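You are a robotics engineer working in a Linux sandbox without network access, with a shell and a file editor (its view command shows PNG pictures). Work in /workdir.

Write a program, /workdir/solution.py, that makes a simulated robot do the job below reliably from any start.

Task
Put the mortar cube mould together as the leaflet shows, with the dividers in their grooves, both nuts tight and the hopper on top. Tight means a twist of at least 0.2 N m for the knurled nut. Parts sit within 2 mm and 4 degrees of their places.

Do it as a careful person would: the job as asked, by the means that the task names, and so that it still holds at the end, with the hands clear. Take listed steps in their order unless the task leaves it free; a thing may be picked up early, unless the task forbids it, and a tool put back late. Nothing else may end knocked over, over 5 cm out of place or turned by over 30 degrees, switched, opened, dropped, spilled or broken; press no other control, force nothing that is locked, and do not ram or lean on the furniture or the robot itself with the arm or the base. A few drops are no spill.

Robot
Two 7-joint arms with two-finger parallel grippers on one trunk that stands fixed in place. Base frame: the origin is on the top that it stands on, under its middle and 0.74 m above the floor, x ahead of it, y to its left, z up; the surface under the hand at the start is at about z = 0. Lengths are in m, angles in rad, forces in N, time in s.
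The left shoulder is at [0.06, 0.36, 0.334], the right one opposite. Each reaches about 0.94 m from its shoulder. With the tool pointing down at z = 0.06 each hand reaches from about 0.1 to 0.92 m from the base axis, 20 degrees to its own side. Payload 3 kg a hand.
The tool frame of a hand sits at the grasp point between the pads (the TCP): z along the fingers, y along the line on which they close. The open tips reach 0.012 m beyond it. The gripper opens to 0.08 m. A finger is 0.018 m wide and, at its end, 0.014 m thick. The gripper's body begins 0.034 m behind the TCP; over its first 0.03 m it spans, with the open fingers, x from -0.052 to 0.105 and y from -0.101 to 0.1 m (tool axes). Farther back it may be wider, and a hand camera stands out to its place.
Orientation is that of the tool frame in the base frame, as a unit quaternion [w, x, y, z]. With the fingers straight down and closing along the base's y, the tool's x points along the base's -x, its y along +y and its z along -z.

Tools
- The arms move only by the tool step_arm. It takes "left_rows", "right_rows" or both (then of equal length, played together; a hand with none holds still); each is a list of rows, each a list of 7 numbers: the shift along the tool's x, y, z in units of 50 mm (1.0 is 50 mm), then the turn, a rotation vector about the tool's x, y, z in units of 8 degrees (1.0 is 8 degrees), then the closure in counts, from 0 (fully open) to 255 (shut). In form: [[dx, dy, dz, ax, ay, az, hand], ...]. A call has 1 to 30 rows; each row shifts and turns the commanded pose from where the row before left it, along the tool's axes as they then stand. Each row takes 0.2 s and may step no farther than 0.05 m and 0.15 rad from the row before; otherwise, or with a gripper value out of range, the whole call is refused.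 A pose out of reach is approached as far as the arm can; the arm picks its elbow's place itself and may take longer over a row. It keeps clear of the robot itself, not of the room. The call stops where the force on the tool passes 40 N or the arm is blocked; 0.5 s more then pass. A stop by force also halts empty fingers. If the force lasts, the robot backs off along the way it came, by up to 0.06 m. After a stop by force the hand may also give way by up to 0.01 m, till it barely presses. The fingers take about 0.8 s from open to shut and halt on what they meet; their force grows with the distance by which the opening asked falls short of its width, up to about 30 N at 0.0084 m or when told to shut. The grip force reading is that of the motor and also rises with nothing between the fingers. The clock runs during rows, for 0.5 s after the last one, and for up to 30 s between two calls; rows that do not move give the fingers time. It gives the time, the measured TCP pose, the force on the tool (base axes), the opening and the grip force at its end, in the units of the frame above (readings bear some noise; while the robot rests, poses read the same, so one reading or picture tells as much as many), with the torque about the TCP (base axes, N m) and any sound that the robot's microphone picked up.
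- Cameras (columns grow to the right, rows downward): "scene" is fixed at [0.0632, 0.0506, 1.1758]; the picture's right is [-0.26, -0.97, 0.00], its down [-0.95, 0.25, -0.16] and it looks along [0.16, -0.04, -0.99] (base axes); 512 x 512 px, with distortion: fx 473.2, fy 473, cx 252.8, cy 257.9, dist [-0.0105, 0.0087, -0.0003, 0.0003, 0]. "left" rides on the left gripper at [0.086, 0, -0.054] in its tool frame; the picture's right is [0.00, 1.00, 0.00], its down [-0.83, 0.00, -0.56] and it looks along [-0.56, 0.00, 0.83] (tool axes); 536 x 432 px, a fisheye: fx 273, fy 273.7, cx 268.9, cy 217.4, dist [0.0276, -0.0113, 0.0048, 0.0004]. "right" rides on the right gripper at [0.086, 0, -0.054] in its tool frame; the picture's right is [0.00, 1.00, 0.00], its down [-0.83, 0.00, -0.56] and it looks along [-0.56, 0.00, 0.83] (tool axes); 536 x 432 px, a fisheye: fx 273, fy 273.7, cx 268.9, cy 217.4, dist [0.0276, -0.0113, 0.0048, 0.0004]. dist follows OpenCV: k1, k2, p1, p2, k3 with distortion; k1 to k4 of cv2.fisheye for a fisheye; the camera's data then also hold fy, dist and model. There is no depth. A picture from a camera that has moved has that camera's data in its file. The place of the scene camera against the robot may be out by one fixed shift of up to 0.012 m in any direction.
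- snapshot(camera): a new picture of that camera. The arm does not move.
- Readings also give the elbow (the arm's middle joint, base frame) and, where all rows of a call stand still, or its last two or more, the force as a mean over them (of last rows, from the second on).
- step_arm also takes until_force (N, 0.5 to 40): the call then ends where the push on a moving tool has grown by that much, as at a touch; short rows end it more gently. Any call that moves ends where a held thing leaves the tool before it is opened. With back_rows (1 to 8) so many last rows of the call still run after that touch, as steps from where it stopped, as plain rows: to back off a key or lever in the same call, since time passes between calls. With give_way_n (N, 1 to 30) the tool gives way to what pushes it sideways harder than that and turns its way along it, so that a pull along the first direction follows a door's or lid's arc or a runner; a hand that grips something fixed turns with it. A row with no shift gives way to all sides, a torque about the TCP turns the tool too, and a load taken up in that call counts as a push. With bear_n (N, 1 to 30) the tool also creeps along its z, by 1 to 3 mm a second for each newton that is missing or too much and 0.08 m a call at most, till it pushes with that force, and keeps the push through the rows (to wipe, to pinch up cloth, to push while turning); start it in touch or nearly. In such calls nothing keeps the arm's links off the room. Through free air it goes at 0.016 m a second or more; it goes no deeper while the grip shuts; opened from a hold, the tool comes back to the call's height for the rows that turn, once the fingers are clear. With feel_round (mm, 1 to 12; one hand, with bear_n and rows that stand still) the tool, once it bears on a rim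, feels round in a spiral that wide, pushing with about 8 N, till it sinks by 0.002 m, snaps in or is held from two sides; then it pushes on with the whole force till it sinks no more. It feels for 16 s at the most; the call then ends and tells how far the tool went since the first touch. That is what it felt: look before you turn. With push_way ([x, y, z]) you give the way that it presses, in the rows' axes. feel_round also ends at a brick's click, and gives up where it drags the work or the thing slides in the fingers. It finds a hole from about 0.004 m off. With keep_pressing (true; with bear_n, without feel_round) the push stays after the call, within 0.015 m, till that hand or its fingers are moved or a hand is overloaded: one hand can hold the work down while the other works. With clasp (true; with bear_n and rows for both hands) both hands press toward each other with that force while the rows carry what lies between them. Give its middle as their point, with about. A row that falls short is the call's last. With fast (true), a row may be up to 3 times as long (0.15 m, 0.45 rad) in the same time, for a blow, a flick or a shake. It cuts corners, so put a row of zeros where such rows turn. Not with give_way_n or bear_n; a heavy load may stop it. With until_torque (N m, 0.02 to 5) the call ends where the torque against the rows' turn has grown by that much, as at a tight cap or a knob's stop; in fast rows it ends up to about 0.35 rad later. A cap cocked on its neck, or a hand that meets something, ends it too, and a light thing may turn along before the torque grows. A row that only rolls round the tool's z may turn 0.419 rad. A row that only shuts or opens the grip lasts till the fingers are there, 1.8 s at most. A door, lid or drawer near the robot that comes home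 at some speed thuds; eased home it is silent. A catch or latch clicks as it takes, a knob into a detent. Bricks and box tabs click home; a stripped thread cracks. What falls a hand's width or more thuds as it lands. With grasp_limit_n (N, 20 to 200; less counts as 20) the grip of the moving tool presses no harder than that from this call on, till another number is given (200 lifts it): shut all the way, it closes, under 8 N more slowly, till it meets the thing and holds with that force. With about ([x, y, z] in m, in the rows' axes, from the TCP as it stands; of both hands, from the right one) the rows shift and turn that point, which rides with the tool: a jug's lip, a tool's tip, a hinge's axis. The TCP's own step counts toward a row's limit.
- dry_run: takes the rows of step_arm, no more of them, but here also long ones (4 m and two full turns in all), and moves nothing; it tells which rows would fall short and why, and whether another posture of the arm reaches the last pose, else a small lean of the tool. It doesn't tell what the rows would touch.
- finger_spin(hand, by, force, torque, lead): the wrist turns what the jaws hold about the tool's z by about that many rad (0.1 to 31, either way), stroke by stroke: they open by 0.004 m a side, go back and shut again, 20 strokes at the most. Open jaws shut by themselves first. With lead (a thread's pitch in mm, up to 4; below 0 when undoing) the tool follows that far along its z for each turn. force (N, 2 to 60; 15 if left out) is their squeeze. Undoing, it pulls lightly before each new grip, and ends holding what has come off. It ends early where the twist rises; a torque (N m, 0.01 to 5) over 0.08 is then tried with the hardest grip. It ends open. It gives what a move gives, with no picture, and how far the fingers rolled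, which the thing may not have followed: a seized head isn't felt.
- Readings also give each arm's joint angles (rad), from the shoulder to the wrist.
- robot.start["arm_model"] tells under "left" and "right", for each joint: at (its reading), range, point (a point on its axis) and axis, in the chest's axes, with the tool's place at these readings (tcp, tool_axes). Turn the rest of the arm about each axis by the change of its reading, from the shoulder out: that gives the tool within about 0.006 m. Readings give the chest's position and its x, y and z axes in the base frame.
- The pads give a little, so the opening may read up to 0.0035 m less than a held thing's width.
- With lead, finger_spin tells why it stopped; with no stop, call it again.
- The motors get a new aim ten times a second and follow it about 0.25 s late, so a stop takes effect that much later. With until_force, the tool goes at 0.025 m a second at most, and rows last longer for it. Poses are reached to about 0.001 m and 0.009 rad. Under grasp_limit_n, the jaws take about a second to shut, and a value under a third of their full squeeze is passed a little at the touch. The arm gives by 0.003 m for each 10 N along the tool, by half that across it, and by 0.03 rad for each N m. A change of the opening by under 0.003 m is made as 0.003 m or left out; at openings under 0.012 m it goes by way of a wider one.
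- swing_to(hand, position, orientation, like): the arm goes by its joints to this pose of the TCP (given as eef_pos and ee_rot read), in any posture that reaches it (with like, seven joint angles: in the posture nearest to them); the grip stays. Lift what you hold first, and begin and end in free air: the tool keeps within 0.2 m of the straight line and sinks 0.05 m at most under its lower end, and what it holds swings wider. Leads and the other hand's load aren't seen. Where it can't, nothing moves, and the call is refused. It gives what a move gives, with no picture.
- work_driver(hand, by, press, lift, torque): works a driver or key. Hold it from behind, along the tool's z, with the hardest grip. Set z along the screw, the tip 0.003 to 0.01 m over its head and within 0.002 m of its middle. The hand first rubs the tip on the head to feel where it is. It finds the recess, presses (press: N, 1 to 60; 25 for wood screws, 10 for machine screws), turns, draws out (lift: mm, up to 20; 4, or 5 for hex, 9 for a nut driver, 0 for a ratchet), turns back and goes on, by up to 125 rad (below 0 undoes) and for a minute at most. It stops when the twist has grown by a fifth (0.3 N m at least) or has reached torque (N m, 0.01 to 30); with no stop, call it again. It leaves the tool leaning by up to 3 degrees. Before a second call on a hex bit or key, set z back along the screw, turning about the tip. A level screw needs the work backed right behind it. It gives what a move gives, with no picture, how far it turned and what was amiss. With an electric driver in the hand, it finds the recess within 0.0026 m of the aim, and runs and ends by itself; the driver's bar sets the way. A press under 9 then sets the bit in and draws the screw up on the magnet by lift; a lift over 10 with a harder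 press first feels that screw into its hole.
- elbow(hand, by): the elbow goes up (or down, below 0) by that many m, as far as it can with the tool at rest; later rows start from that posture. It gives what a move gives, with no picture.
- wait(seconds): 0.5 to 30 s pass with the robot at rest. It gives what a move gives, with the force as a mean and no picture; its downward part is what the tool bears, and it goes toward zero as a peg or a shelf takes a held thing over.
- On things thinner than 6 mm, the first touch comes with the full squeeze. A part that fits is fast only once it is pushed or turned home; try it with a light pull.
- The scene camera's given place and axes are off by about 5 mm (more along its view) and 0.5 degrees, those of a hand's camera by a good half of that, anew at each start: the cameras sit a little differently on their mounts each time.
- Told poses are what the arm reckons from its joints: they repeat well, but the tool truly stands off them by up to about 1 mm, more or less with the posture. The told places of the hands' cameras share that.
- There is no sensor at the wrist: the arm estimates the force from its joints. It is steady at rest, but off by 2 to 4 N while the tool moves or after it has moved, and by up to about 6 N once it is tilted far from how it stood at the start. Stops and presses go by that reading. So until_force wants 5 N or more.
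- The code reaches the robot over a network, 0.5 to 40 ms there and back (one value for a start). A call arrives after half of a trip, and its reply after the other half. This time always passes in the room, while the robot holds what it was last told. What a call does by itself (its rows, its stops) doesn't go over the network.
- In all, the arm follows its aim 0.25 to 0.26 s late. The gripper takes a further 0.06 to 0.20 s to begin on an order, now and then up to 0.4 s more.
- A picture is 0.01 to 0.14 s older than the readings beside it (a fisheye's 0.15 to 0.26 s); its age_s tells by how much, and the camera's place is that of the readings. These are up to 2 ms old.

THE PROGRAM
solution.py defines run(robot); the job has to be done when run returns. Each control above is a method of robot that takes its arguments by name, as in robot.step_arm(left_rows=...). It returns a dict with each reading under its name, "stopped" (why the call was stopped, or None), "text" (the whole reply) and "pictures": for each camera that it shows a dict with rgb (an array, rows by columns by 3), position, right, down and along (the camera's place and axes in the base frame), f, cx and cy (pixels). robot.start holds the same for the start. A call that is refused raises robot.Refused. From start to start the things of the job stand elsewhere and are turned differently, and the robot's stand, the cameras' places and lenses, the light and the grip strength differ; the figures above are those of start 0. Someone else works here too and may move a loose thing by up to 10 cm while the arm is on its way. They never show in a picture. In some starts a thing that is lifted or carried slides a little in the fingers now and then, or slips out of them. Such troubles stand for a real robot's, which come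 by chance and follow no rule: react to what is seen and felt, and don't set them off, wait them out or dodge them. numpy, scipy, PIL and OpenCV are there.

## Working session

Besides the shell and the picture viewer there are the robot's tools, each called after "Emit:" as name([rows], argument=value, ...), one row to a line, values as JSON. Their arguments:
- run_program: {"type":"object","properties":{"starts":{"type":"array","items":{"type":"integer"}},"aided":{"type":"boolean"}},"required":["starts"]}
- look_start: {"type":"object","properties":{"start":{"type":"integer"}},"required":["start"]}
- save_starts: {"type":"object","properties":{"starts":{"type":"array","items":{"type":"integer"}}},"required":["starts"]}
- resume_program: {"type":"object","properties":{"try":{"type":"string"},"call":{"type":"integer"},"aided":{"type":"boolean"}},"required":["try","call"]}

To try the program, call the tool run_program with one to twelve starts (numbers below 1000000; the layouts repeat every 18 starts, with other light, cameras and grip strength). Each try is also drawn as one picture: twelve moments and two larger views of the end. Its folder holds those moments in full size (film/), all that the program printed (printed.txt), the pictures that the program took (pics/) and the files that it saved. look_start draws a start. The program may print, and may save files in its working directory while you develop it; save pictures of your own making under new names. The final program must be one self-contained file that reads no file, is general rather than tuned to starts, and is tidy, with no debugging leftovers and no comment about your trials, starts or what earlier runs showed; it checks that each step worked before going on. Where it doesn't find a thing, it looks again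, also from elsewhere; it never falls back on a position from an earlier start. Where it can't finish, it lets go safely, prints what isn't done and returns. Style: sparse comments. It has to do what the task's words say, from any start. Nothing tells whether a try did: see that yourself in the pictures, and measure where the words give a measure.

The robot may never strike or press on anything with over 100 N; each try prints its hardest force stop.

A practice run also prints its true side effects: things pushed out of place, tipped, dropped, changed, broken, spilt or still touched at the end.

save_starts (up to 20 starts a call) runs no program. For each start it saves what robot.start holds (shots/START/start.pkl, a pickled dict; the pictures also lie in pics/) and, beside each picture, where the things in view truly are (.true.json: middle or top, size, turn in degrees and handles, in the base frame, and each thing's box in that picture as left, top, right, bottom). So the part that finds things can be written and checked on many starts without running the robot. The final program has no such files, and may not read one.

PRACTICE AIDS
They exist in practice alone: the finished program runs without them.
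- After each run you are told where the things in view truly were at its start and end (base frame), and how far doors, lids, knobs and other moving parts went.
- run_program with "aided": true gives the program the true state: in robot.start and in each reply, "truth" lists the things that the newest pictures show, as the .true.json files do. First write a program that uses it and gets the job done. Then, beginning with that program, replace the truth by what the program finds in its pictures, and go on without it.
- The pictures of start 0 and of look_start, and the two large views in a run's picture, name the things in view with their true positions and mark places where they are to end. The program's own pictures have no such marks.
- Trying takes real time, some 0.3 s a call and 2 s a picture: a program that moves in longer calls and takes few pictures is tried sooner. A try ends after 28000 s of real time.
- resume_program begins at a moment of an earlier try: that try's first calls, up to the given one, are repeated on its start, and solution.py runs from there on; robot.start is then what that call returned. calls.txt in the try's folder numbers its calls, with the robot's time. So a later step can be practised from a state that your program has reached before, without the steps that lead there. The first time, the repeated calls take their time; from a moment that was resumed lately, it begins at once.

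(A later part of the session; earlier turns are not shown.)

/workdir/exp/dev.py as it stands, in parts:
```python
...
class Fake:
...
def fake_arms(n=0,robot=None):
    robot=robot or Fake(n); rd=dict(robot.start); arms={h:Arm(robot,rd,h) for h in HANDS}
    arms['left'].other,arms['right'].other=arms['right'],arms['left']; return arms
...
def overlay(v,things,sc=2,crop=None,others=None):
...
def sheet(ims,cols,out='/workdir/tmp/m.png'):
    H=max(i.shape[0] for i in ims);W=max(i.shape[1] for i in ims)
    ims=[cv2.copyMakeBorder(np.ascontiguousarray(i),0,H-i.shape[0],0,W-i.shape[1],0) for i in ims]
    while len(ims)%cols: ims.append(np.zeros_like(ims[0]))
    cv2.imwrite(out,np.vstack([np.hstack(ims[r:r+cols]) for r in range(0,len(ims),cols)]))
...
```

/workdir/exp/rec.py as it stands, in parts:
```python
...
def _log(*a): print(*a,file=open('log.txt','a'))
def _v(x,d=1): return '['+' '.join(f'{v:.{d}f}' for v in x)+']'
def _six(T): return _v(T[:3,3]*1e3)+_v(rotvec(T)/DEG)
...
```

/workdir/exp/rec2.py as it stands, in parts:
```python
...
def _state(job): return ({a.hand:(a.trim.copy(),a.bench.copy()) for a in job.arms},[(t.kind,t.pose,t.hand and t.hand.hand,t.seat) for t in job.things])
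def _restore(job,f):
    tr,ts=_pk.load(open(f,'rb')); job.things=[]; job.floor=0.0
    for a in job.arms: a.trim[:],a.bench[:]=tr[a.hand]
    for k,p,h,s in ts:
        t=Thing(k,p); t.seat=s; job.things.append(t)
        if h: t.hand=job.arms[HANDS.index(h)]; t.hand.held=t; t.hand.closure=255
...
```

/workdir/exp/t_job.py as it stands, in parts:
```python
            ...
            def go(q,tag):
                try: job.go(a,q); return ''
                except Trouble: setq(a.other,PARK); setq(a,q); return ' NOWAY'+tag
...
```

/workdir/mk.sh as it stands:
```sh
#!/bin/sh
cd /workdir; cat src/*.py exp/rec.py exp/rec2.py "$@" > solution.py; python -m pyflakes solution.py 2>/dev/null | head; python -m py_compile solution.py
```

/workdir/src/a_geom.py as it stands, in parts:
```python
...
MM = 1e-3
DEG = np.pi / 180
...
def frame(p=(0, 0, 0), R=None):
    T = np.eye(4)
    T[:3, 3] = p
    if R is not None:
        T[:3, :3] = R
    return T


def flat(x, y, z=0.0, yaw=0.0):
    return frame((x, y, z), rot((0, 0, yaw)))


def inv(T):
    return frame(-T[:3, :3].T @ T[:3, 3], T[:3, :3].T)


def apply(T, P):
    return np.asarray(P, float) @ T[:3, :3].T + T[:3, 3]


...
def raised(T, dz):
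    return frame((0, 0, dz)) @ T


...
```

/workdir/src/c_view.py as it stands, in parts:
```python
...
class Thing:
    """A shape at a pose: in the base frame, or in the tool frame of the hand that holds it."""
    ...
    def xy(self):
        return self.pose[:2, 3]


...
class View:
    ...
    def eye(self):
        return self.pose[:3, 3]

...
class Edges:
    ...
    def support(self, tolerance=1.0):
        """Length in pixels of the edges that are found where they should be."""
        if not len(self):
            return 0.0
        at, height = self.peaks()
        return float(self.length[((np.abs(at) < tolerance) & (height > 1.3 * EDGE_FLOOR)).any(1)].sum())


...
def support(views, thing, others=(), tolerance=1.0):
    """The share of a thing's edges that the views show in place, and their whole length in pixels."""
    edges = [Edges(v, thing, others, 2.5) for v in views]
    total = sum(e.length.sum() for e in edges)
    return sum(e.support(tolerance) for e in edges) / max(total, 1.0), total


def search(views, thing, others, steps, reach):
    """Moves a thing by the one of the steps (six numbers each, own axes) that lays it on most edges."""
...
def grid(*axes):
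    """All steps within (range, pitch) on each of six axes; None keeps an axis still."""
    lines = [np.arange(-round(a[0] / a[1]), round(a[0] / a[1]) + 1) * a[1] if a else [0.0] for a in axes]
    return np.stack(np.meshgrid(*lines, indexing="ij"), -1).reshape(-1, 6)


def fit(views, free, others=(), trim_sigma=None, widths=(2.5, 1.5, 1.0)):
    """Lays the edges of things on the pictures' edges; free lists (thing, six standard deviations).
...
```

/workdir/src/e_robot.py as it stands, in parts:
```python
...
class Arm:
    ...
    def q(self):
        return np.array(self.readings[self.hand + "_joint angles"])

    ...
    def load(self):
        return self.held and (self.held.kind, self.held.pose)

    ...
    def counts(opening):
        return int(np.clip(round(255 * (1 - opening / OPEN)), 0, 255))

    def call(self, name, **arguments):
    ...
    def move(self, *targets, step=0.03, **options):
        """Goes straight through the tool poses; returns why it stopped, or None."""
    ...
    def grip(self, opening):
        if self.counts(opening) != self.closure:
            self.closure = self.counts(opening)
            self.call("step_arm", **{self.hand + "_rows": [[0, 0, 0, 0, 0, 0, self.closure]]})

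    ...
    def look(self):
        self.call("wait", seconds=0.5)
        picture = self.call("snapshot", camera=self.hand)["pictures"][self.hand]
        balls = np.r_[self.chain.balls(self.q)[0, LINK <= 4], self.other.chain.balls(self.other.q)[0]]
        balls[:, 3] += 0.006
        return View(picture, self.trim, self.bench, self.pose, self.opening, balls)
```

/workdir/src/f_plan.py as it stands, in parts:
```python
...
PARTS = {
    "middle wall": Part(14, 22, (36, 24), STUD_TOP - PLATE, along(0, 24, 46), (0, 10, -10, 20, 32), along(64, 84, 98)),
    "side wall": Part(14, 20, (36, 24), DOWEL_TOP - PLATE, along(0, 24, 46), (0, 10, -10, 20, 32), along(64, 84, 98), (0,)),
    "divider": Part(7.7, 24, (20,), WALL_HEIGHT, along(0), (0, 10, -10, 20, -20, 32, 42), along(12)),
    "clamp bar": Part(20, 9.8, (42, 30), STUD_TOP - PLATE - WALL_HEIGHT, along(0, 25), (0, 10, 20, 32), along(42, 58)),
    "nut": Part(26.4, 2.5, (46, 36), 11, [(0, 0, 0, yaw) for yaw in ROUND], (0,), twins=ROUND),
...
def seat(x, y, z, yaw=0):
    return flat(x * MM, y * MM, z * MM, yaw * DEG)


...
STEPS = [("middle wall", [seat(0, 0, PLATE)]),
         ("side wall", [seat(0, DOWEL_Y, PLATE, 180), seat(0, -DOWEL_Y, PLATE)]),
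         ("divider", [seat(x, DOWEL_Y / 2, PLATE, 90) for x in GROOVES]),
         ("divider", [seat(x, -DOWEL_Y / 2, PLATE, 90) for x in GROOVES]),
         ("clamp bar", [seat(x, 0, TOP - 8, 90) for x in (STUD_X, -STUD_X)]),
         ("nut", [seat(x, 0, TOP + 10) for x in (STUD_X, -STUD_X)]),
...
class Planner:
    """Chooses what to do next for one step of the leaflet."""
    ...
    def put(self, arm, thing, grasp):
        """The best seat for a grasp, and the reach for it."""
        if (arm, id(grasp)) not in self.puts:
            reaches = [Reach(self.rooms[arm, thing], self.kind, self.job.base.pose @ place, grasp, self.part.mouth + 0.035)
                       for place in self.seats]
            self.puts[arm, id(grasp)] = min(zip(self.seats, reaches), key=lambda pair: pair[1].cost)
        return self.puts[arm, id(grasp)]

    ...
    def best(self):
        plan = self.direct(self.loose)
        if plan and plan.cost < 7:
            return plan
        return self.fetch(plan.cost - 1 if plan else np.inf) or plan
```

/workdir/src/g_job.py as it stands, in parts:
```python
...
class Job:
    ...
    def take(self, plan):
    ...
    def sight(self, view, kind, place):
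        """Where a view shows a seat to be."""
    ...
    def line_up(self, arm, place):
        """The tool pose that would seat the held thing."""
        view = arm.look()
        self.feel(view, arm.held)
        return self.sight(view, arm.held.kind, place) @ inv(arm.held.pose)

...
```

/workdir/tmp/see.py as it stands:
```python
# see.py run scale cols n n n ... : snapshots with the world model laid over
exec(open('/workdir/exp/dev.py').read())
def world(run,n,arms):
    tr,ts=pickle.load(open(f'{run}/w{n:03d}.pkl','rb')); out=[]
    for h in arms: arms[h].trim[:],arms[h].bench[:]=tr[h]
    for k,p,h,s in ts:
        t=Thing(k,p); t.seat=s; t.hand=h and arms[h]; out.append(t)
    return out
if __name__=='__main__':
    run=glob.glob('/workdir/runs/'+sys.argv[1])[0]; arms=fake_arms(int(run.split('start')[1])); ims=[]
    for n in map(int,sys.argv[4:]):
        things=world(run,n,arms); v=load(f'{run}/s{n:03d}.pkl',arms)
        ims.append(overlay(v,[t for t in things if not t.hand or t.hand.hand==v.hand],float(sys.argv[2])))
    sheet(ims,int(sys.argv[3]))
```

View /workdir/tmp/m.png

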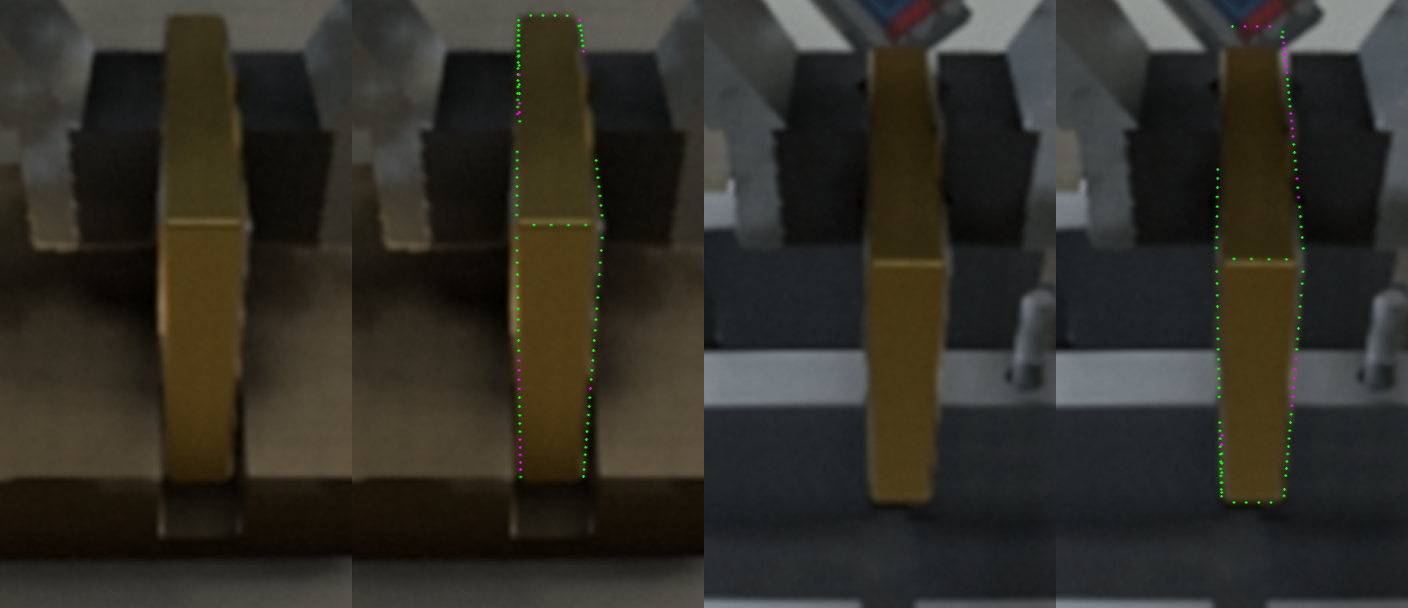

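```bash
cd /workdir
tail -2 runs/010_start21/calls.txt; ls runs/010_start21/c*.pkl | sort -V | tail -2
cat > exp/n1.py <<'E'

def run(robot):
    job=Job(robot); _restore(job,'/workdir/runs/010_start21/c505.pkl')
    kind,seats=STEPS[5]
    pl=Planner(job,kind,seats); pl.loose=[max(pl.loose,key=lambda t:t.xy[0])]
    plan=pl.best(); job.take(plan); arm,part=plan.arm,PARTS[kind]
    job.go(arm,plan.put.q)
    for h in (0.01,0.003): arm.move(raised(job.line_up(arm,plan.seat),part.mouth+h),until_force=9)
    home=job.line_up(arm,plan.seat)
    arm.move(raised(home,0),step=0.002,until_force=6)
    job.line_up(arm,plan.seat)
    def truth(r): _log('truth',[ (t['name'],t['centre'],t.get('foot_top_z'),t['yaw']) for t in r.get('truth',[]) if 'nut' in t['name'] or 'clamp' in t['name']])
    truth(robot.snapshot(camera=arm.hand))
    _pk.dump((arm.hand,plan.seat,_state(job)),open('nut.pkl','wb'))
    for by in (1.5,3.14,6.28):
        arm.call('finger_spin',hand=arm.hand,by=by,lead=1.0,torque=0.3); _log('q',arm.q)
        job.line_up(arm,plan.seat); truth(robot.snapshot(camera=arm.hand))
E
./mk.sh exp/n1.py
```

```text
504 575.0 s wait
505 575.0 s snapshot
runs/010_start21/c474.pkl
runs/010_start21/c505.pkl
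```

Emit:
resume_program(try="010_start21", call=505, aided=true)

```text
start 21: the program ran to its end; ended at 655 s after 41 calls; force stops 0; side effects: none; picture: runs/011_start21/film.png
truly, at the start (base frame, m): mould base middle [0.455, 0.046, 0.038], turned 93.0 degrees; mould middle wall middle [0.209, 0.142, 0.02], turned 168.0 degrees; mould side wall middle [0.285, 0.359, 0.02], turned -91.0 degrees; mould side wall middle [0.164, -0.063, 0.02], turned 64.0 degrees; mould divider middle [0.352, 0.374, 0.026], turned -95.0 degrees; mould divider middle [0.349, 0.336, 0.026], turned -95.0 degrees; mould divider middle [0.346, 0.299, 0.026], turned -95.0 degrees; mould divider middle [0.343, 0.261, 0.026], turned -95.0 degrees; clamp bar middle [0.482, 0.277, 0.009], turned -35.0 degrees; mould divider middle [0.313, -0.185, 0.026], turned -97.0 degrees; mould divider middle [0.309, -0.223, 0.026], turned -97.0 degrees; mould divider middle [0.304, -0.26, 0.026], turned -97.0 degrees; mould divider middle [0.3, -0.298, 0.026], turned -97.0 degrees; clamp bar middle [0.179, 0.279, 0.009], turned -21.0 degrees; filling hopper middle [0.482, -0.314, 0.02], turned -82.0 degrees; knurled nut middle [0.613, 0.275, 0.009], turned 37.0 degrees
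truly, at the end (base frame, m): mould base middle [0.455, 0.046, 0.038], turned 93.0 degrees; mould middle wall middle [0.455, 0.046, 0.035], turned -87.0 degrees; mould side wall middle [0.401, 0.043, 0.035], turned -87.0 degrees; mould side wall middle [0.509, 0.049, 0.035], turned 93.0 degrees; mould divider middle [0.481, 0.071, 0.035], turned -87.0 degrees; mould divider middle [0.484, 0.023, 0.035], turned 93.0 degrees; mould divider middle [0.478, 0.119, 0.035], turned 93.0 degrees; mould divider middle [0.432, -0.027, 0.035], turned -87.0 degrees; clamp bar middle [0.45, 0.144, 0.056], turned -87.0 degrees; mould divider middle [0.427, 0.068, 0.035], turned -87.0 degrees; mould divider middle [0.424, 0.116, 0.035], turned 93.0 degrees; mould divider middle [0.43, 0.02, 0.035], turned 93.0 degrees; mould divider middle [0.486, -0.025, 0.035], turned -86.0 degrees; clamp bar middle [0.461, -0.052, 0.056], turned 93.0 degrees; filling hopper middle [0.482, -0.314, 0.02], turned -82.0 degrees; knurled nut middle [0.613, 0.275, 0.009], turned 37.0 degrees
```

```bash
cd /workdir; grep -v -E '^snap| wait |^# sight' runs/011_start21/log.txt | cut -c1-330
```

```text
## c0 plan nut left 0.3 from [493 458] grasp [0 0] pitch 0 seat [-98 0] cpu 0
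c1 579s swing_to r n=0  p=[328.3 -543.9 617.0] F=[-0.6 1.3 -2.1] Tz=-0.03 w=0.0417 J=[-0.56 -0.60 -0.02 1.90 -0.01 1.84 -0.58] dq=0.04
c2 581s swing_to l n=0  p=[503.4 550.5 357.9] F=[1.3 0.0 0.4] Tz=-0.14 w=0.0416 J=[-0.38 -0.21 -0.03 2.24 -0.01 1.11 -1.03] dq=0.01
c3 583s swing_to l n=0  p=[492.0 458.1 99.1] F=[0.8 0.3 1.8] Tz=-0.18 w=0.0416 J=[-0.26 0.17 0.04 2.59 -0.03 0.39 -1.46] dq=0.06
c4 584s step_arm l n=1  p=[491.9 458.2 100.1] F=[0.4 0.2 1.4] Tz=-0.24 w=0.0456
# confirm nut True [493.6 456.7 0.0][0.0 0.0 -72.0] [0.80 204.32]
c7 588s step_arm l n=3 until_force=9 p=[493.4 457.3 36.4] F=[0.7 1.3 0.1] Tz=-0.23 w=0.0456
# confirm nut True [493.7 456.7 0.0][0.0 0.0 -72.0] [0.74 285.16]
c10 590s step_arm l n=1 until_force=9 p=[493.0 456.8 14.3] F=[0.5 1.1 0.0] Tz=-0.2 w=0.0456
# confirm nut True [494.0 457.0 0.0][0.0 0.0 -72.0] [0.82 316.92]
c13 592s step_arm l n=1  p=[492.9 456.7 14.3] F=[0.5 1.0 0.0] Tz=-0.2 w=0.0261
# feel nut [-0.3 0.2 0.5][-0.0 -0.5 -0.0] [0.84 306.16]
c16 595s step_arm l n=3  p=[494.3 456.7 98.7] F=[0.6 -0.5 -1.4] Tz=-0.3 w=0.0261
c17 599s swing_to l n=0  p=[459.8 -52.6 125.0] F=[0.7 0.3 -1.0] Tz=-0.41 w=0.0261 J=[0.80 0.39 0.00 2.13 -0.01 0.62 0.85] dq=0.01
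# feel nut [-0.1 0.1 0.7][-0.0 -0.4 -0.0] [0.78 306.86]
# part in seat frame [-0.3 0.5 46.6][0.1 -0.6 0.2]
c20 602s step_arm l n=1 until_force=9 p=[460.3 -53.0 98.9] F=[0.3 -0.4 0.3] Tz=-0.2 w=0.0261
# feel nut [-0.6 0.3 0.7][-0.1 -0.4 -0.0] [0.77 301.16]
# part in seat frame [-0.1 0.2 20.7][0.2 0.2 0.2]
c23 604s step_arm l n=1 until_force=9 p=[460.8 -53.3 92.3] F=[-0.2 0.2 1.2] Tz=-0.21 w=0.0261
# feel nut [-0.1 0.3 0.6][-0.1 -0.7 -0.0] [0.82 300.27]
# part in seat frame [0.6 0.2 13.5][0.1 -0.2 0.3]
c26 606s step_arm l n=7 until_force=6 p=[460.2 -53.1 90.4] F=[-0.8 0.4 2.0] Tz=-0.28 w=0.0261 | stopped in row 4 (left hand): touch
# feel nut [-0.0 0.4 0.3][-0.1 -0.5 -0.0] [0.79 293.55]
# part in seat frame [0.1 0.1 11.7][0.1 -0.1 0.2]
truth [('clamp bar', [0.45, 0.144, 0.056], [0.047, 0.065], -87.0), ('clamp bar', [0.461, -0.052, 0.056], [0.047, 0.065], 93.0), ('knurled nut', [0.613, 0.275, 0.009], [0.0, 0.017], 37.0)]
c29 614s finger_spin l n=0 by=1.5 lead=1 torque=0.3 p=[460.2 -53.4 90.2] F=[1.5 1.0 1.4] Tz=-0.23 w=0.0413 | fingers rolled: 1.501 / strokes: 2
q [ 0.47  0.49  0.33  2.11 -0.27  0.58 -0.46]
# feel nut [-2.7 0.1 2.7][-0.1 -1.2 -0.0] [0.55 338.13]
# part in seat frame [0.1 2.0 12.9][-1.4 -0.1 -85.9]
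truth [('clamp bar', [0.45, 0.144, 0.056], [0.047, 0.065], -87.0), ('clamp bar', [0.461, -0.052, 0.056], [0.047, 0.065], 93.0), ('knurled nut', [0.613, 0.275, 0.009], [0.0, 0.017], 37.0)]
c32 624s finger_spin l n=0 by=3.14 lead=1 torque=0.3 p=[459.9 -51.7 90.1] F=[-0.4 -0.5 -0.1] Tz=-0.32 w=0.0408 | fingers rolled: 3.142 / strokes: 2
q [-0.09  0.72  0.89  2.07 -0.83  0.77 -3.25]
# feel nut [-3.7 -0.0 3.2][-0.1 -1.3 -0.0] [0.49 342.41]
# part in seat frame [0.0 -2.2 13.1][1.7 -0.9 94.3]
truth [('clamp bar', [0.45, 0.144, 0.056], [0.047, 0.065], -87.0), ('clamp bar', [0.461, -0.052, 0.056], [0.047, 0.065], 93.0), ('knurled nut', [0.613, 0.275, 0.009], [0.0, 0.017], 37.0)]
c35 654s finger_spin l n=0 by=6.28 lead=1 torque=0.3 p=[459.8 -52.2 89.5] F=[1.4 -0.9 -0.5] Tz=-0.38 w=0.0408 | fingers rolled: 6.283 / strokes: 3
q [-0.09  0.73  0.9   2.06 -0.85  0.78 -3.24]
# feel nut [-4.2 0.3 3.9][-0.1 -2.2 -0.0] [0.50 346.35]
# part in seat frame [0.2 -3.2 13.2][2.4 -2.1 93.9]
truth [('clamp bar', [0.45, 0.144, 0.056], [0.047, 0.065], -87.0), ('clamp bar', [0.461, -0.052, 0.056], [0.047, 0.065], 93.0), ('knurled nut', [0.613, 0.275, 0.009], [0.0, 0.017], 37.0)]
```

```bash
cd /workdir && cat > tmp/z.py <<'E'
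exec(open('/workdir/tmp/see.py').read().rsplit("if __name__",1)[0])
run='/workdir/runs/011_start21'; arms=fake_arms(21); ims=[]
for n in (7,8,9,10):
    things=world(run,n,arms); v=load(f'{run}/s{n:03d}.pkl',arms)
    ims.append(overlay(v,[],2.2,(185,150,355,380)))
sheet(ims,4)
E
python tmp/z.py
```

```text
(no output)
```

View /workdir/tmp/m.png

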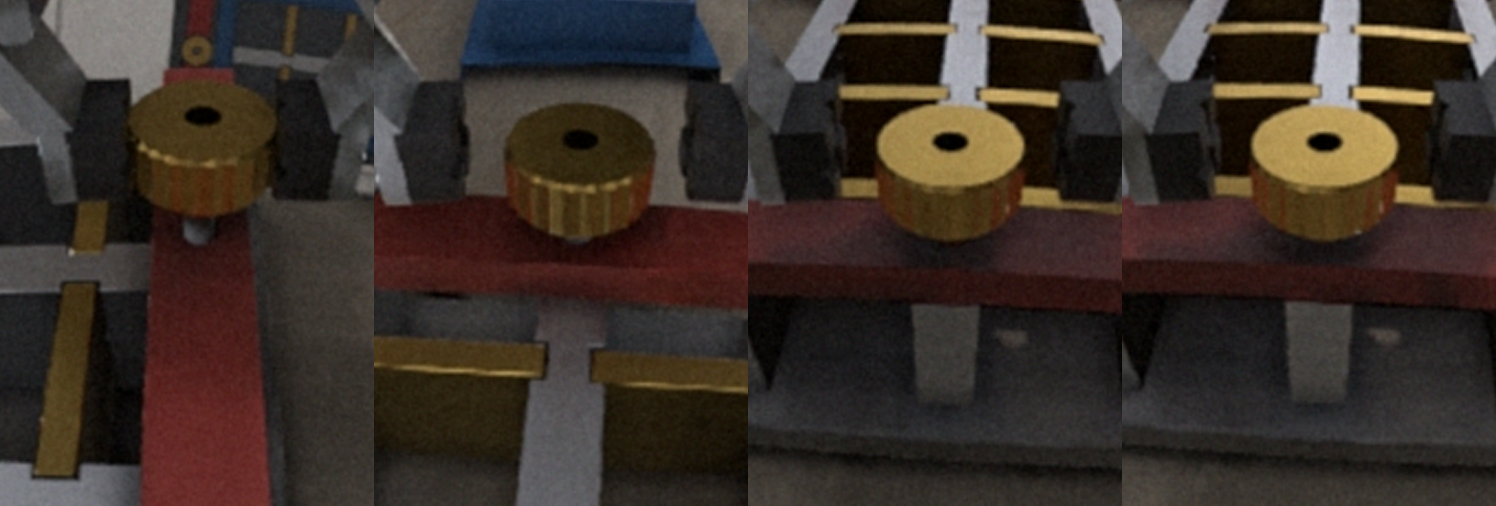

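```bash
cd /workdir && cat > tmp/z.py <<'E'
exec(open('/workdir/tmp/see.py').read().rsplit("if __name__",1)[0])
run='/workdir/runs/011_start21'; arms=fake_arms(21); ims=[]
for n in (7,8,9,10):
    things=world(run,n,arms); v=load(f'{run}/s{n:03d}.pkl',arms)
    things=[t for t in things if not t.hand]
    job=Job(Fake(21)); job.things=things
    M=job.sight(v,None,np.eye(4))
    nut=Thing('nut',M@seat(-98,0,71))
    search([v],nut,things,grid(None,None,(7*MM,.2*MM),None,None,None),22)
    fit([v],[(nut,np.array([.2*MM,.2*MM,1*MM,0,0,0]))],things,widths=(1.5,1))
    print(n,(inv(M)@nut.pose)[:3,3]*1e3,support([v],nut,things),v.tool[2,3]*1e3)
E
python tmp/z.py
```

```text
7 [-97.95   0.    76.74] (np.float64(0.8417154913873791), np.float64(295.4984124058612)) 90.39999999999999
8 [-98.01  -0.    70.76] (np.float64(0.7453439432291833), np.float64(319.99753548840715)) 90.2
9 [-98.02  -0.    71.04] (np.float64(0.7900547509871669), np.float64(322.34129789079026)) 90.1
10 [-98.02  -0.02  70.  ] (np.float64(0.7444846120009784), np.float64(322.7635635442031)) 89.5
```

```bash
cd /workdir && tail -1 runs/011_start21/calls.txt; cat > exp/n2.py <<'E'

def run(robot):
    job=Job(robot); _restore(job,'/workdir/runs/011_start21/w010.pkl')
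    arm=job.arms[0]; nut=arm.held; arm.held=nut.hand=None; arm.closure=arm.counts(arm.opening); job.things.remove(nut)
    def truth(): 
        r=robot.snapshot(camera=arm.hand); _log('truth',[ (t['name'],t['centre'],t.get('foot_top_z'),t['yaw']) for t in r.get('truth',[]) if 'nut' in t['name'] or 'clamp' in t['name'] or 'base' in t['name']])
    def level(x):
        v=arm.look(); M=job.sight(v,None,np.eye(4)); n=Thing('nut',M@seat(x,0,71))
        search([v],n,job.things,grid(None,None,(7*MM,.2*MM),None,None,None),22)
        fit([v],[(n,np.array([.2*MM,.2*MM,1*MM,0,0,0]))],job.things,widths=(1.5,1))
        _log('level',_six(inv(M)@n.pose),'tool',_six(inv(M@seat(x,0,0))@arm.pose),'q',_v(arm.q,2)); return n.pose
    def roll(by,**o):
        n=int(abs(by)/.41)+1
        r=arm.call('step_arm',**{arm.hand+'_rows':[[0,0,0,0,0,by/n/(8*DEG),arm.closure]]*n},**o)
        arm.aim=arm.pose if r['stopped'] else arm.aim@flat(0,0,0,by)
    P=level(-98)
    roll(-4.2)
    P=level(-98); arm.move(frame(apply(P,(0,0,.0145)),arm.aim[:3,:3]))
    for k in range(3):
        arm.grip(0); roll(3.6,until_torque=0.4); arm.call('wait',seconds=.5); arm.grip(.04); level(-98); roll(-3.6)
    for k in range(3):
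        r=arm.call('finger_spin',hand=arm.hand,by=31,lead=1.0,torque=0.3); arm.aim=arm.pose; level(-98); truth()
        if r['fingers rolled']<30 if 'fingers rolled' in r else True: break
    _log([k for k in r if not k.startswith(('left','right'))])
    arm.closure=arm.counts(arm.opening)
    if arm.q[6]<-1: roll(-2)
    for tq in (.3,.5,.8):
        arm.call('wait',seconds=.5); arm.grip(0); roll(1,until_torque=tq); arm.call('wait',seconds=.5); _log('q',_v(arm.q,2)); arm.grip(.04); level(-98); truth()
E
./mk.sh exp/n2.py
```

```text
546 655.4 s snapshot
```

Emit:
resume_program(try="011_start21", call=546, aided=true)

```text
start 21: the program ran to its end; ended at 778 s after 56 calls; force stops 0; side effects: none; picture: runs/012_start21/film.png
truly, at the start (base frame, m): mould base middle [0.455, 0.046, 0.038], turned 93.0 degrees; mould middle wall middle [0.209, 0.142, 0.02], turned 168.0 degrees; mould side wall middle [0.285, 0.359, 0.02], turned -91.0 degrees; mould side wall middle [0.164, -0.063, 0.02], turned 64.0 degrees; mould divider middle [0.352, 0.374, 0.026], turned -95.0 degrees; mould divider middle [0.349, 0.336, 0.026], turned -95.0 degrees; mould divider middle [0.346, 0.299, 0.026], turned -95.0 degrees; mould divider middle [0.343, 0.261, 0.026], turned -95.0 degrees; clamp bar middle [0.482, 0.277, 0.009], turned -35.0 degrees; mould divider middle [0.313, -0.185, 0.026], turned -97.0 degrees; mould divider middle [0.309, -0.223, 0.026], turned -97.0 degrees; mould divider middle [0.304, -0.26, 0.026], turned -97.0 degrees; mould divider middle [0.3, -0.298, 0.026], turned -97.0 degrees; clamp bar middle [0.179, 0.279, 0.009], turned -21.0 degrees; filling hopper middle [0.482, -0.314, 0.02], turned -82.0 degrees; knurled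 nut middle [0.613, 0.275, 0.009], turned 37.0 degrees
truly, at the end (base frame, m): mould base middle [0.455, 0.046, 0.038], turned 93.0 degrees; mould middle wall middle [0.455, 0.046, 0.035], turned -87.0 degrees; mould side wall middle [0.401, 0.043, 0.035], turned -87.0 degrees; mould side wall middle [0.509, 0.049, 0.035], turned 93.0 degrees; mould divider middle [0.481, 0.071, 0.035], turned -87.0 degrees; mould divider middle [0.484, 0.023, 0.035], turned 93.0 degrees; mould divider middle [0.478, 0.119, 0.035], turned 93.0 degrees; mould divider middle [0.432, -0.027, 0.035], turned -87.0 degrees; clamp bar middle [0.45, 0.144, 0.056], turned -87.0 degrees; mould divider middle [0.427, 0.068, 0.035], turned -87.0 degrees; mould divider middle [0.424, 0.116, 0.035], turned 93.0 degrees; mould divider middle [0.43, 0.02, 0.035], turned 93.0 degrees; mould divider middle [0.486, -0.025, 0.035], turned -86.0 degrees; clamp bar middle [0.461, -0.052, 0.056], turned 93.0 degrees; filling hopper middle [0.482, -0.314, 0.02], turned -82.0 degrees; knurled nut middle [0.613, 0.275, 0.009], turned 37.0 degrees
```

```bash
cd /workdir; grep -v -E '^snap|^# sight' runs/012_start21/log.txt | cut -c1-260 | sed 's/seconds=0.5//'
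```

```text
c1 656s wait l n=0  p=[459.9 -52.0 89.6] F=[1.3 -1.0 -0.5] Tz=-0.38 w=0.0408
level [-98.0 -0.0 70.0][0.0 0.0 0.0] tool [1.0 -0.3 88.8][-6.1 179.2 0.4] q [-0.09 0.73 0.90 2.06 -0.85 0.78 -3.24]
c3 659s step_arm l n=11  p=[460.1 -51.2 89.0] F=[0.3 1.1 -0.3] Tz=-0.16 w=0.0408
c4 660s wait l n=0  p=[460.0 -51.5 88.9] F=[0.4 1.1 0.0] Tz=-0.23 w=0.0408
level [-98.0 -0.0 69.6][0.0 0.0 0.0] tool [1.4 -0.3 89.0][151.9 96.5 0.2] q [0.62 0.47 0.18 2.13 -0.15 0.56 0.52]
c6 661s step_arm l n=1  p=[460.3 -52.6 83.8] F=[0.4 1.3 0.3] Tz=-0.16 w=0.0408
c7 662s step_arm l n=1  p=[460.1 -52.8 83.8] F=[0.1 0.4 0.5] Tz=-0.14 w=0.0257
c8 664s step_arm l n=9 until_torque=0.4 p=[459.3 -52.1 83.6] F=[-1.5 4.5 1.0] Tz=-0.3 w=0.0257
c9 666s wait l n=0  p=[459.3 -52.1 83.6] F=[-1.5 4.1 0.7] Tz=-0.28 w=0.0257
c10 667s step_arm l n=1  p=[459.3 -52.1 83.6] F=[0.2 -0.1 0.9] Tz=-0.26 w=0.0396
c11 668s wait l n=0  p=[459.2 -52.1 83.5] F=[0.2 -0.1 0.9] Tz=-0.26 w=0.0396
level [-98.0 -0.1 69.4][0.0 0.0 0.0] tool [1.4 0.7 82.7][-58.5 169.5 0.1] q [-0.01 0.69 0.81 2.07 -0.78 0.73 -2.68]
c13 670s step_arm l n=9  p=[460.4 -52.9 83.6] F=[2.1 -0.5 0.9] Tz=-0.38 w=0.0396
c14 671s step_arm l n=1  p=[459.6 -52.5 83.7] F=[1.1 1.3 1.6] Tz=-0.23 w=0.0257
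c15 673s step_arm l n=9 until_torque=0.4 p=[459.8 -52.5 83.6] F=[0.7 2.5 -0.4] Tz=-0.27 w=0.0257
c16 674s wait l n=0  p=[459.9 -52.5 83.6] F=[0.6 1.4 -0.5] Tz=-0.26 w=0.0257
c17 676s step_arm l n=1  p=[459.9 -52.5 83.5] F=[0.5 1.2 -0.6] Tz=-0.24 w=0.0396
c18 676s wait l n=0  p=[459.8 -52.5 83.6] F=[0.5 1.2 -0.5] Tz=-0.24 w=0.0396
level [-98.0 -0.0 68.8][0.0 0.0 0.0] tool [0.9 -0.1 82.7][-59.4 169.3 0.2] q [-0.01 0.69 0.81 2.07 -0.78 0.73 -2.67]
c20 679s step_arm l n=9  p=[459.8 -52.7 83.5] F=[0.6 0.2 -0.8] Tz=-0.2 w=0.0396
c21 680s step_arm l n=1  p=[460.0 -52.7 83.6] F=[0.9 0.8 -1.0] Tz=-0.22 w=0.0259
c22 682s step_arm l n=9 until_torque=0.4 p=[459.6 -52.2 83.5] F=[0.0 2.6 2.1] Tz=-0.35 w=0.0257
c23 683s wait l n=0  p=[459.6 -52.2 83.5] F=[-0.3 2.9 1.8] Tz=-0.36 w=0.0257
c24 684s step_arm l n=1  p=[459.8 -53.3 83.4] F=[0.3 -0.7 1.4] Tz=-0.31 w=0.0398
c25 686s wait l n=0  p=[459.9 -53.1 83.4] F=[0.4 -0.7 1.4] Tz=-0.31 w=0.0398
level [-98.0 -0.1 68.3][0.0 0.0 0.0] tool [0.5 -0.2 82.5][-59.2 169.5 0.1] q [-0.02 0.69 0.82 2.07 -0.78 0.73 -2.67]
c27 688s step_arm l n=9  p=[460.0 -52.9 83.6] F=[0.5 -0.7 -0.5] Tz=-0.15 w=0.0398
c28 757s finger_spin l n=0 by=31 lead=1 torque=0.3 p=[460.1 -51.8 83.8] F=[0.6 0.6 0.5] Tz=-0.36 w=0.0412 | fingers rolled: 20.071 / strokes: 7
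c29 758s wait l n=0  p=[460.1 -51.8 83.9] F=[0.6 0.7 0.4] Tz=-0.36 w=0.0412
level [-98.0 0.0 65.5][0.0 0.0 0.0] tool [1.1 -0.5 83.2][9.4 179.2 -0.1] q [-0.11 0.77 0.92 2.06 -0.90 0.79 -3.38]
truth [('mould base', [0.455, 0.046, 0.038], [0.0, 0.076], 93.0), ('clamp bar', [0.45, 0.144, 0.056], [0.047, 0.065], -87.0), ('clamp bar', [0.461, -0.052, 0.056], [0.047, 0.065], 93.0), ('knurled nut', [0.613, 0.275, 0.009], [0.0, 0.017], 37.0)]
['stopped', 'text', 't', 'chest position', 'chest axes', 'fingers rolled', 'strokes', 'truth', 'pictures']
c31 759s step_arm l n=5  p=[460.8 -51.0 83.9] F=[0.8 -1.4 1.4] Tz=-0.2 w=0.0412
c32 760s wait l n=0  p=[460.5 -51.2 83.8] F=[0.6 -0.9 1.2] Tz=-0.2 w=0.0412
c33 762s step_arm l n=1  p=[461.0 -52.2 84.1] F=[2.3 -5.5 1.3] Tz=-0.26 w=0.0255
c34 762s step_arm l n=3 until_torque=0.3 p=[460.7 -52.4 84.1] F=[0.5 -2.2 1.0] Tz=-0.31 w=0.0256 | stopped in row 2 (left hand): the torque grew by the amount asked; the commanded pose is now the measured one
c35 763s wait l n=0  p=[460.7 -52.4 84.0] F=[-2.1 1.4 3.3] Tz=-0.36 w=0.0255
q [0.17 0.59 0.62 2.09 -0.59 0.64 -1.64]
c36 764s step_arm l n=1  p=[460.7 -52.4 84.0] F=[-0.2 -0.5 1.2] Tz=-0.25 w=0.0395
c37 765s wait l n=0  p=[460.7 -52.4 84.0] F=[-0.3 -0.7 1.1] Tz=-0.25 w=0.0395
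level [-97.9 -0.0 65.1][0.0 0.0 0.0] tool [1.0 -0.9 83.9][142.2 -110.1 0.6] q [0.17 0.59 0.62 2.09 -0.59 0.64 -1.64]
truth [('mould base', [0.455, 0.046, 0.038], [0.0, 0.076], 93.0), ('clamp bar', [0.45, 0.144, 0.056], [0.047, 0.065], -87.0), ('clamp bar', [0.461, -0.052, 0.056], [0.047, 0.065], 93.0), ('knurled nut', [0.613, 0.275, 0.009], [0.0, 0.017], 37.0)]
c39 766s wait l n=0  p=[460.7 -52.4 84.0] F=[-0.2 -0.5 1.1] Tz=-0.25 w=0.0395
c40 767s step_arm l n=1  p=[460.7 -52.4 84.0] F=[-0.7 1.1 3.0] Tz=-0.26 w=0.0255
c41 769s step_arm l n=3 until_torque=0.5 p=[461.0 -53.2 84.5] F=[0.5 0.2 0.6] Tz=-0.1 w=0.0256 | stopped in row 3 (left hand): the torque grew by the amount asked; the commanded pose is now the measured one
c42 770s wait l n=0  p=[461.0 -53.2 84.5] F=[0.2 0.2 0.6] Tz=0.05 w=0.0255
q [0.04 0.65 0.75 2.08 -0.72 0.69 -2.33]
c43 770s step_arm l n=1  p=[461.0 -53.2 84.5] F=[0.1 0.4 0.4] Tz=-0.12 w=0.0395
c44 772s wait l n=0  p=[461.0 -53.2 84.5] F=[0.1 0.3 0.5] Tz=-0.12 w=0.0395
level [-97.9 -0.0 65.8][0.0 0.0 0.0] tool [-0.1 -1.4 84.4][89.9 -155.8 0.1] q [0.04 0.65 0.75 2.08 -0.72 0.69 -2.33]
truth [('mould base', [0.455, 0.046, 0.038], [0.0, 0.076], 93.0), ('clamp bar', [0.45, 0.144, 0.056], [0.047, 0.065], -87.0), ('clamp bar', [0.461, -0.052, 0.056], [0.047, 0.065], 93.0), ('knurled nut', [0.613, 0.275, 0.009], [0.0, 0.017], 37.0)]
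c46 773s wait l n=0  p=[461.0 -53.2 84.5] F=[0.0 0.5 0.3] Tz=-0.12 w=0.0395
c47 774s step_arm l n=1  p=[461.1 -53.2 84.5] F=[0.4 0.3 0.4] Tz=-0.02 w=0.0255
c48 775s step_arm l n=3 until_torque=0.8 p=[459.9 -53.2 84.8] F=[-3.7 2.1 1.1] Tz=-0.4 w=0.0256
c49 776s wait l n=0  p=[459.9 -53.3 84.8] F=[-3.1 0.8 -0.2] Tz=-0.27 w=0.0255
q [-0.09 0.75 0.91 2.06 -0.88 0.78 -3.25]
c50 777s step_arm l n=1  p=[459.9 -53.3 84.8] F=[0.7 0.4 -0.2] Tz=-0.39 w=0.0395
c51 778s wait l n=0  p=[459.9 -53.3 84.8] F=[0.4 0.5 -0.3] Tz=-0.38 w=0.0395
level [-98.0 -0.0 65.4][0.0 0.0 0.0] tool [-0.2 -0.1 84.2][-3.9 179.2 0.3] q [-0.09 0.75 0.91 2.06 -0.88 0.78 -3.25]
truth [('mould base', [0.455, 0.046, 0.038], [0.0, 0.076], 93.0), ('clamp bar', [0.45, 0.144, 0.056], [0.047, 0.065], -87.0), ('clamp bar', [0.461, -0.052, 0.056], [0.047, 0.065], 93.0), ('knurled nut', [0.613, 0.275, 0.009], [0.0, 0.017], 37.0)]
```

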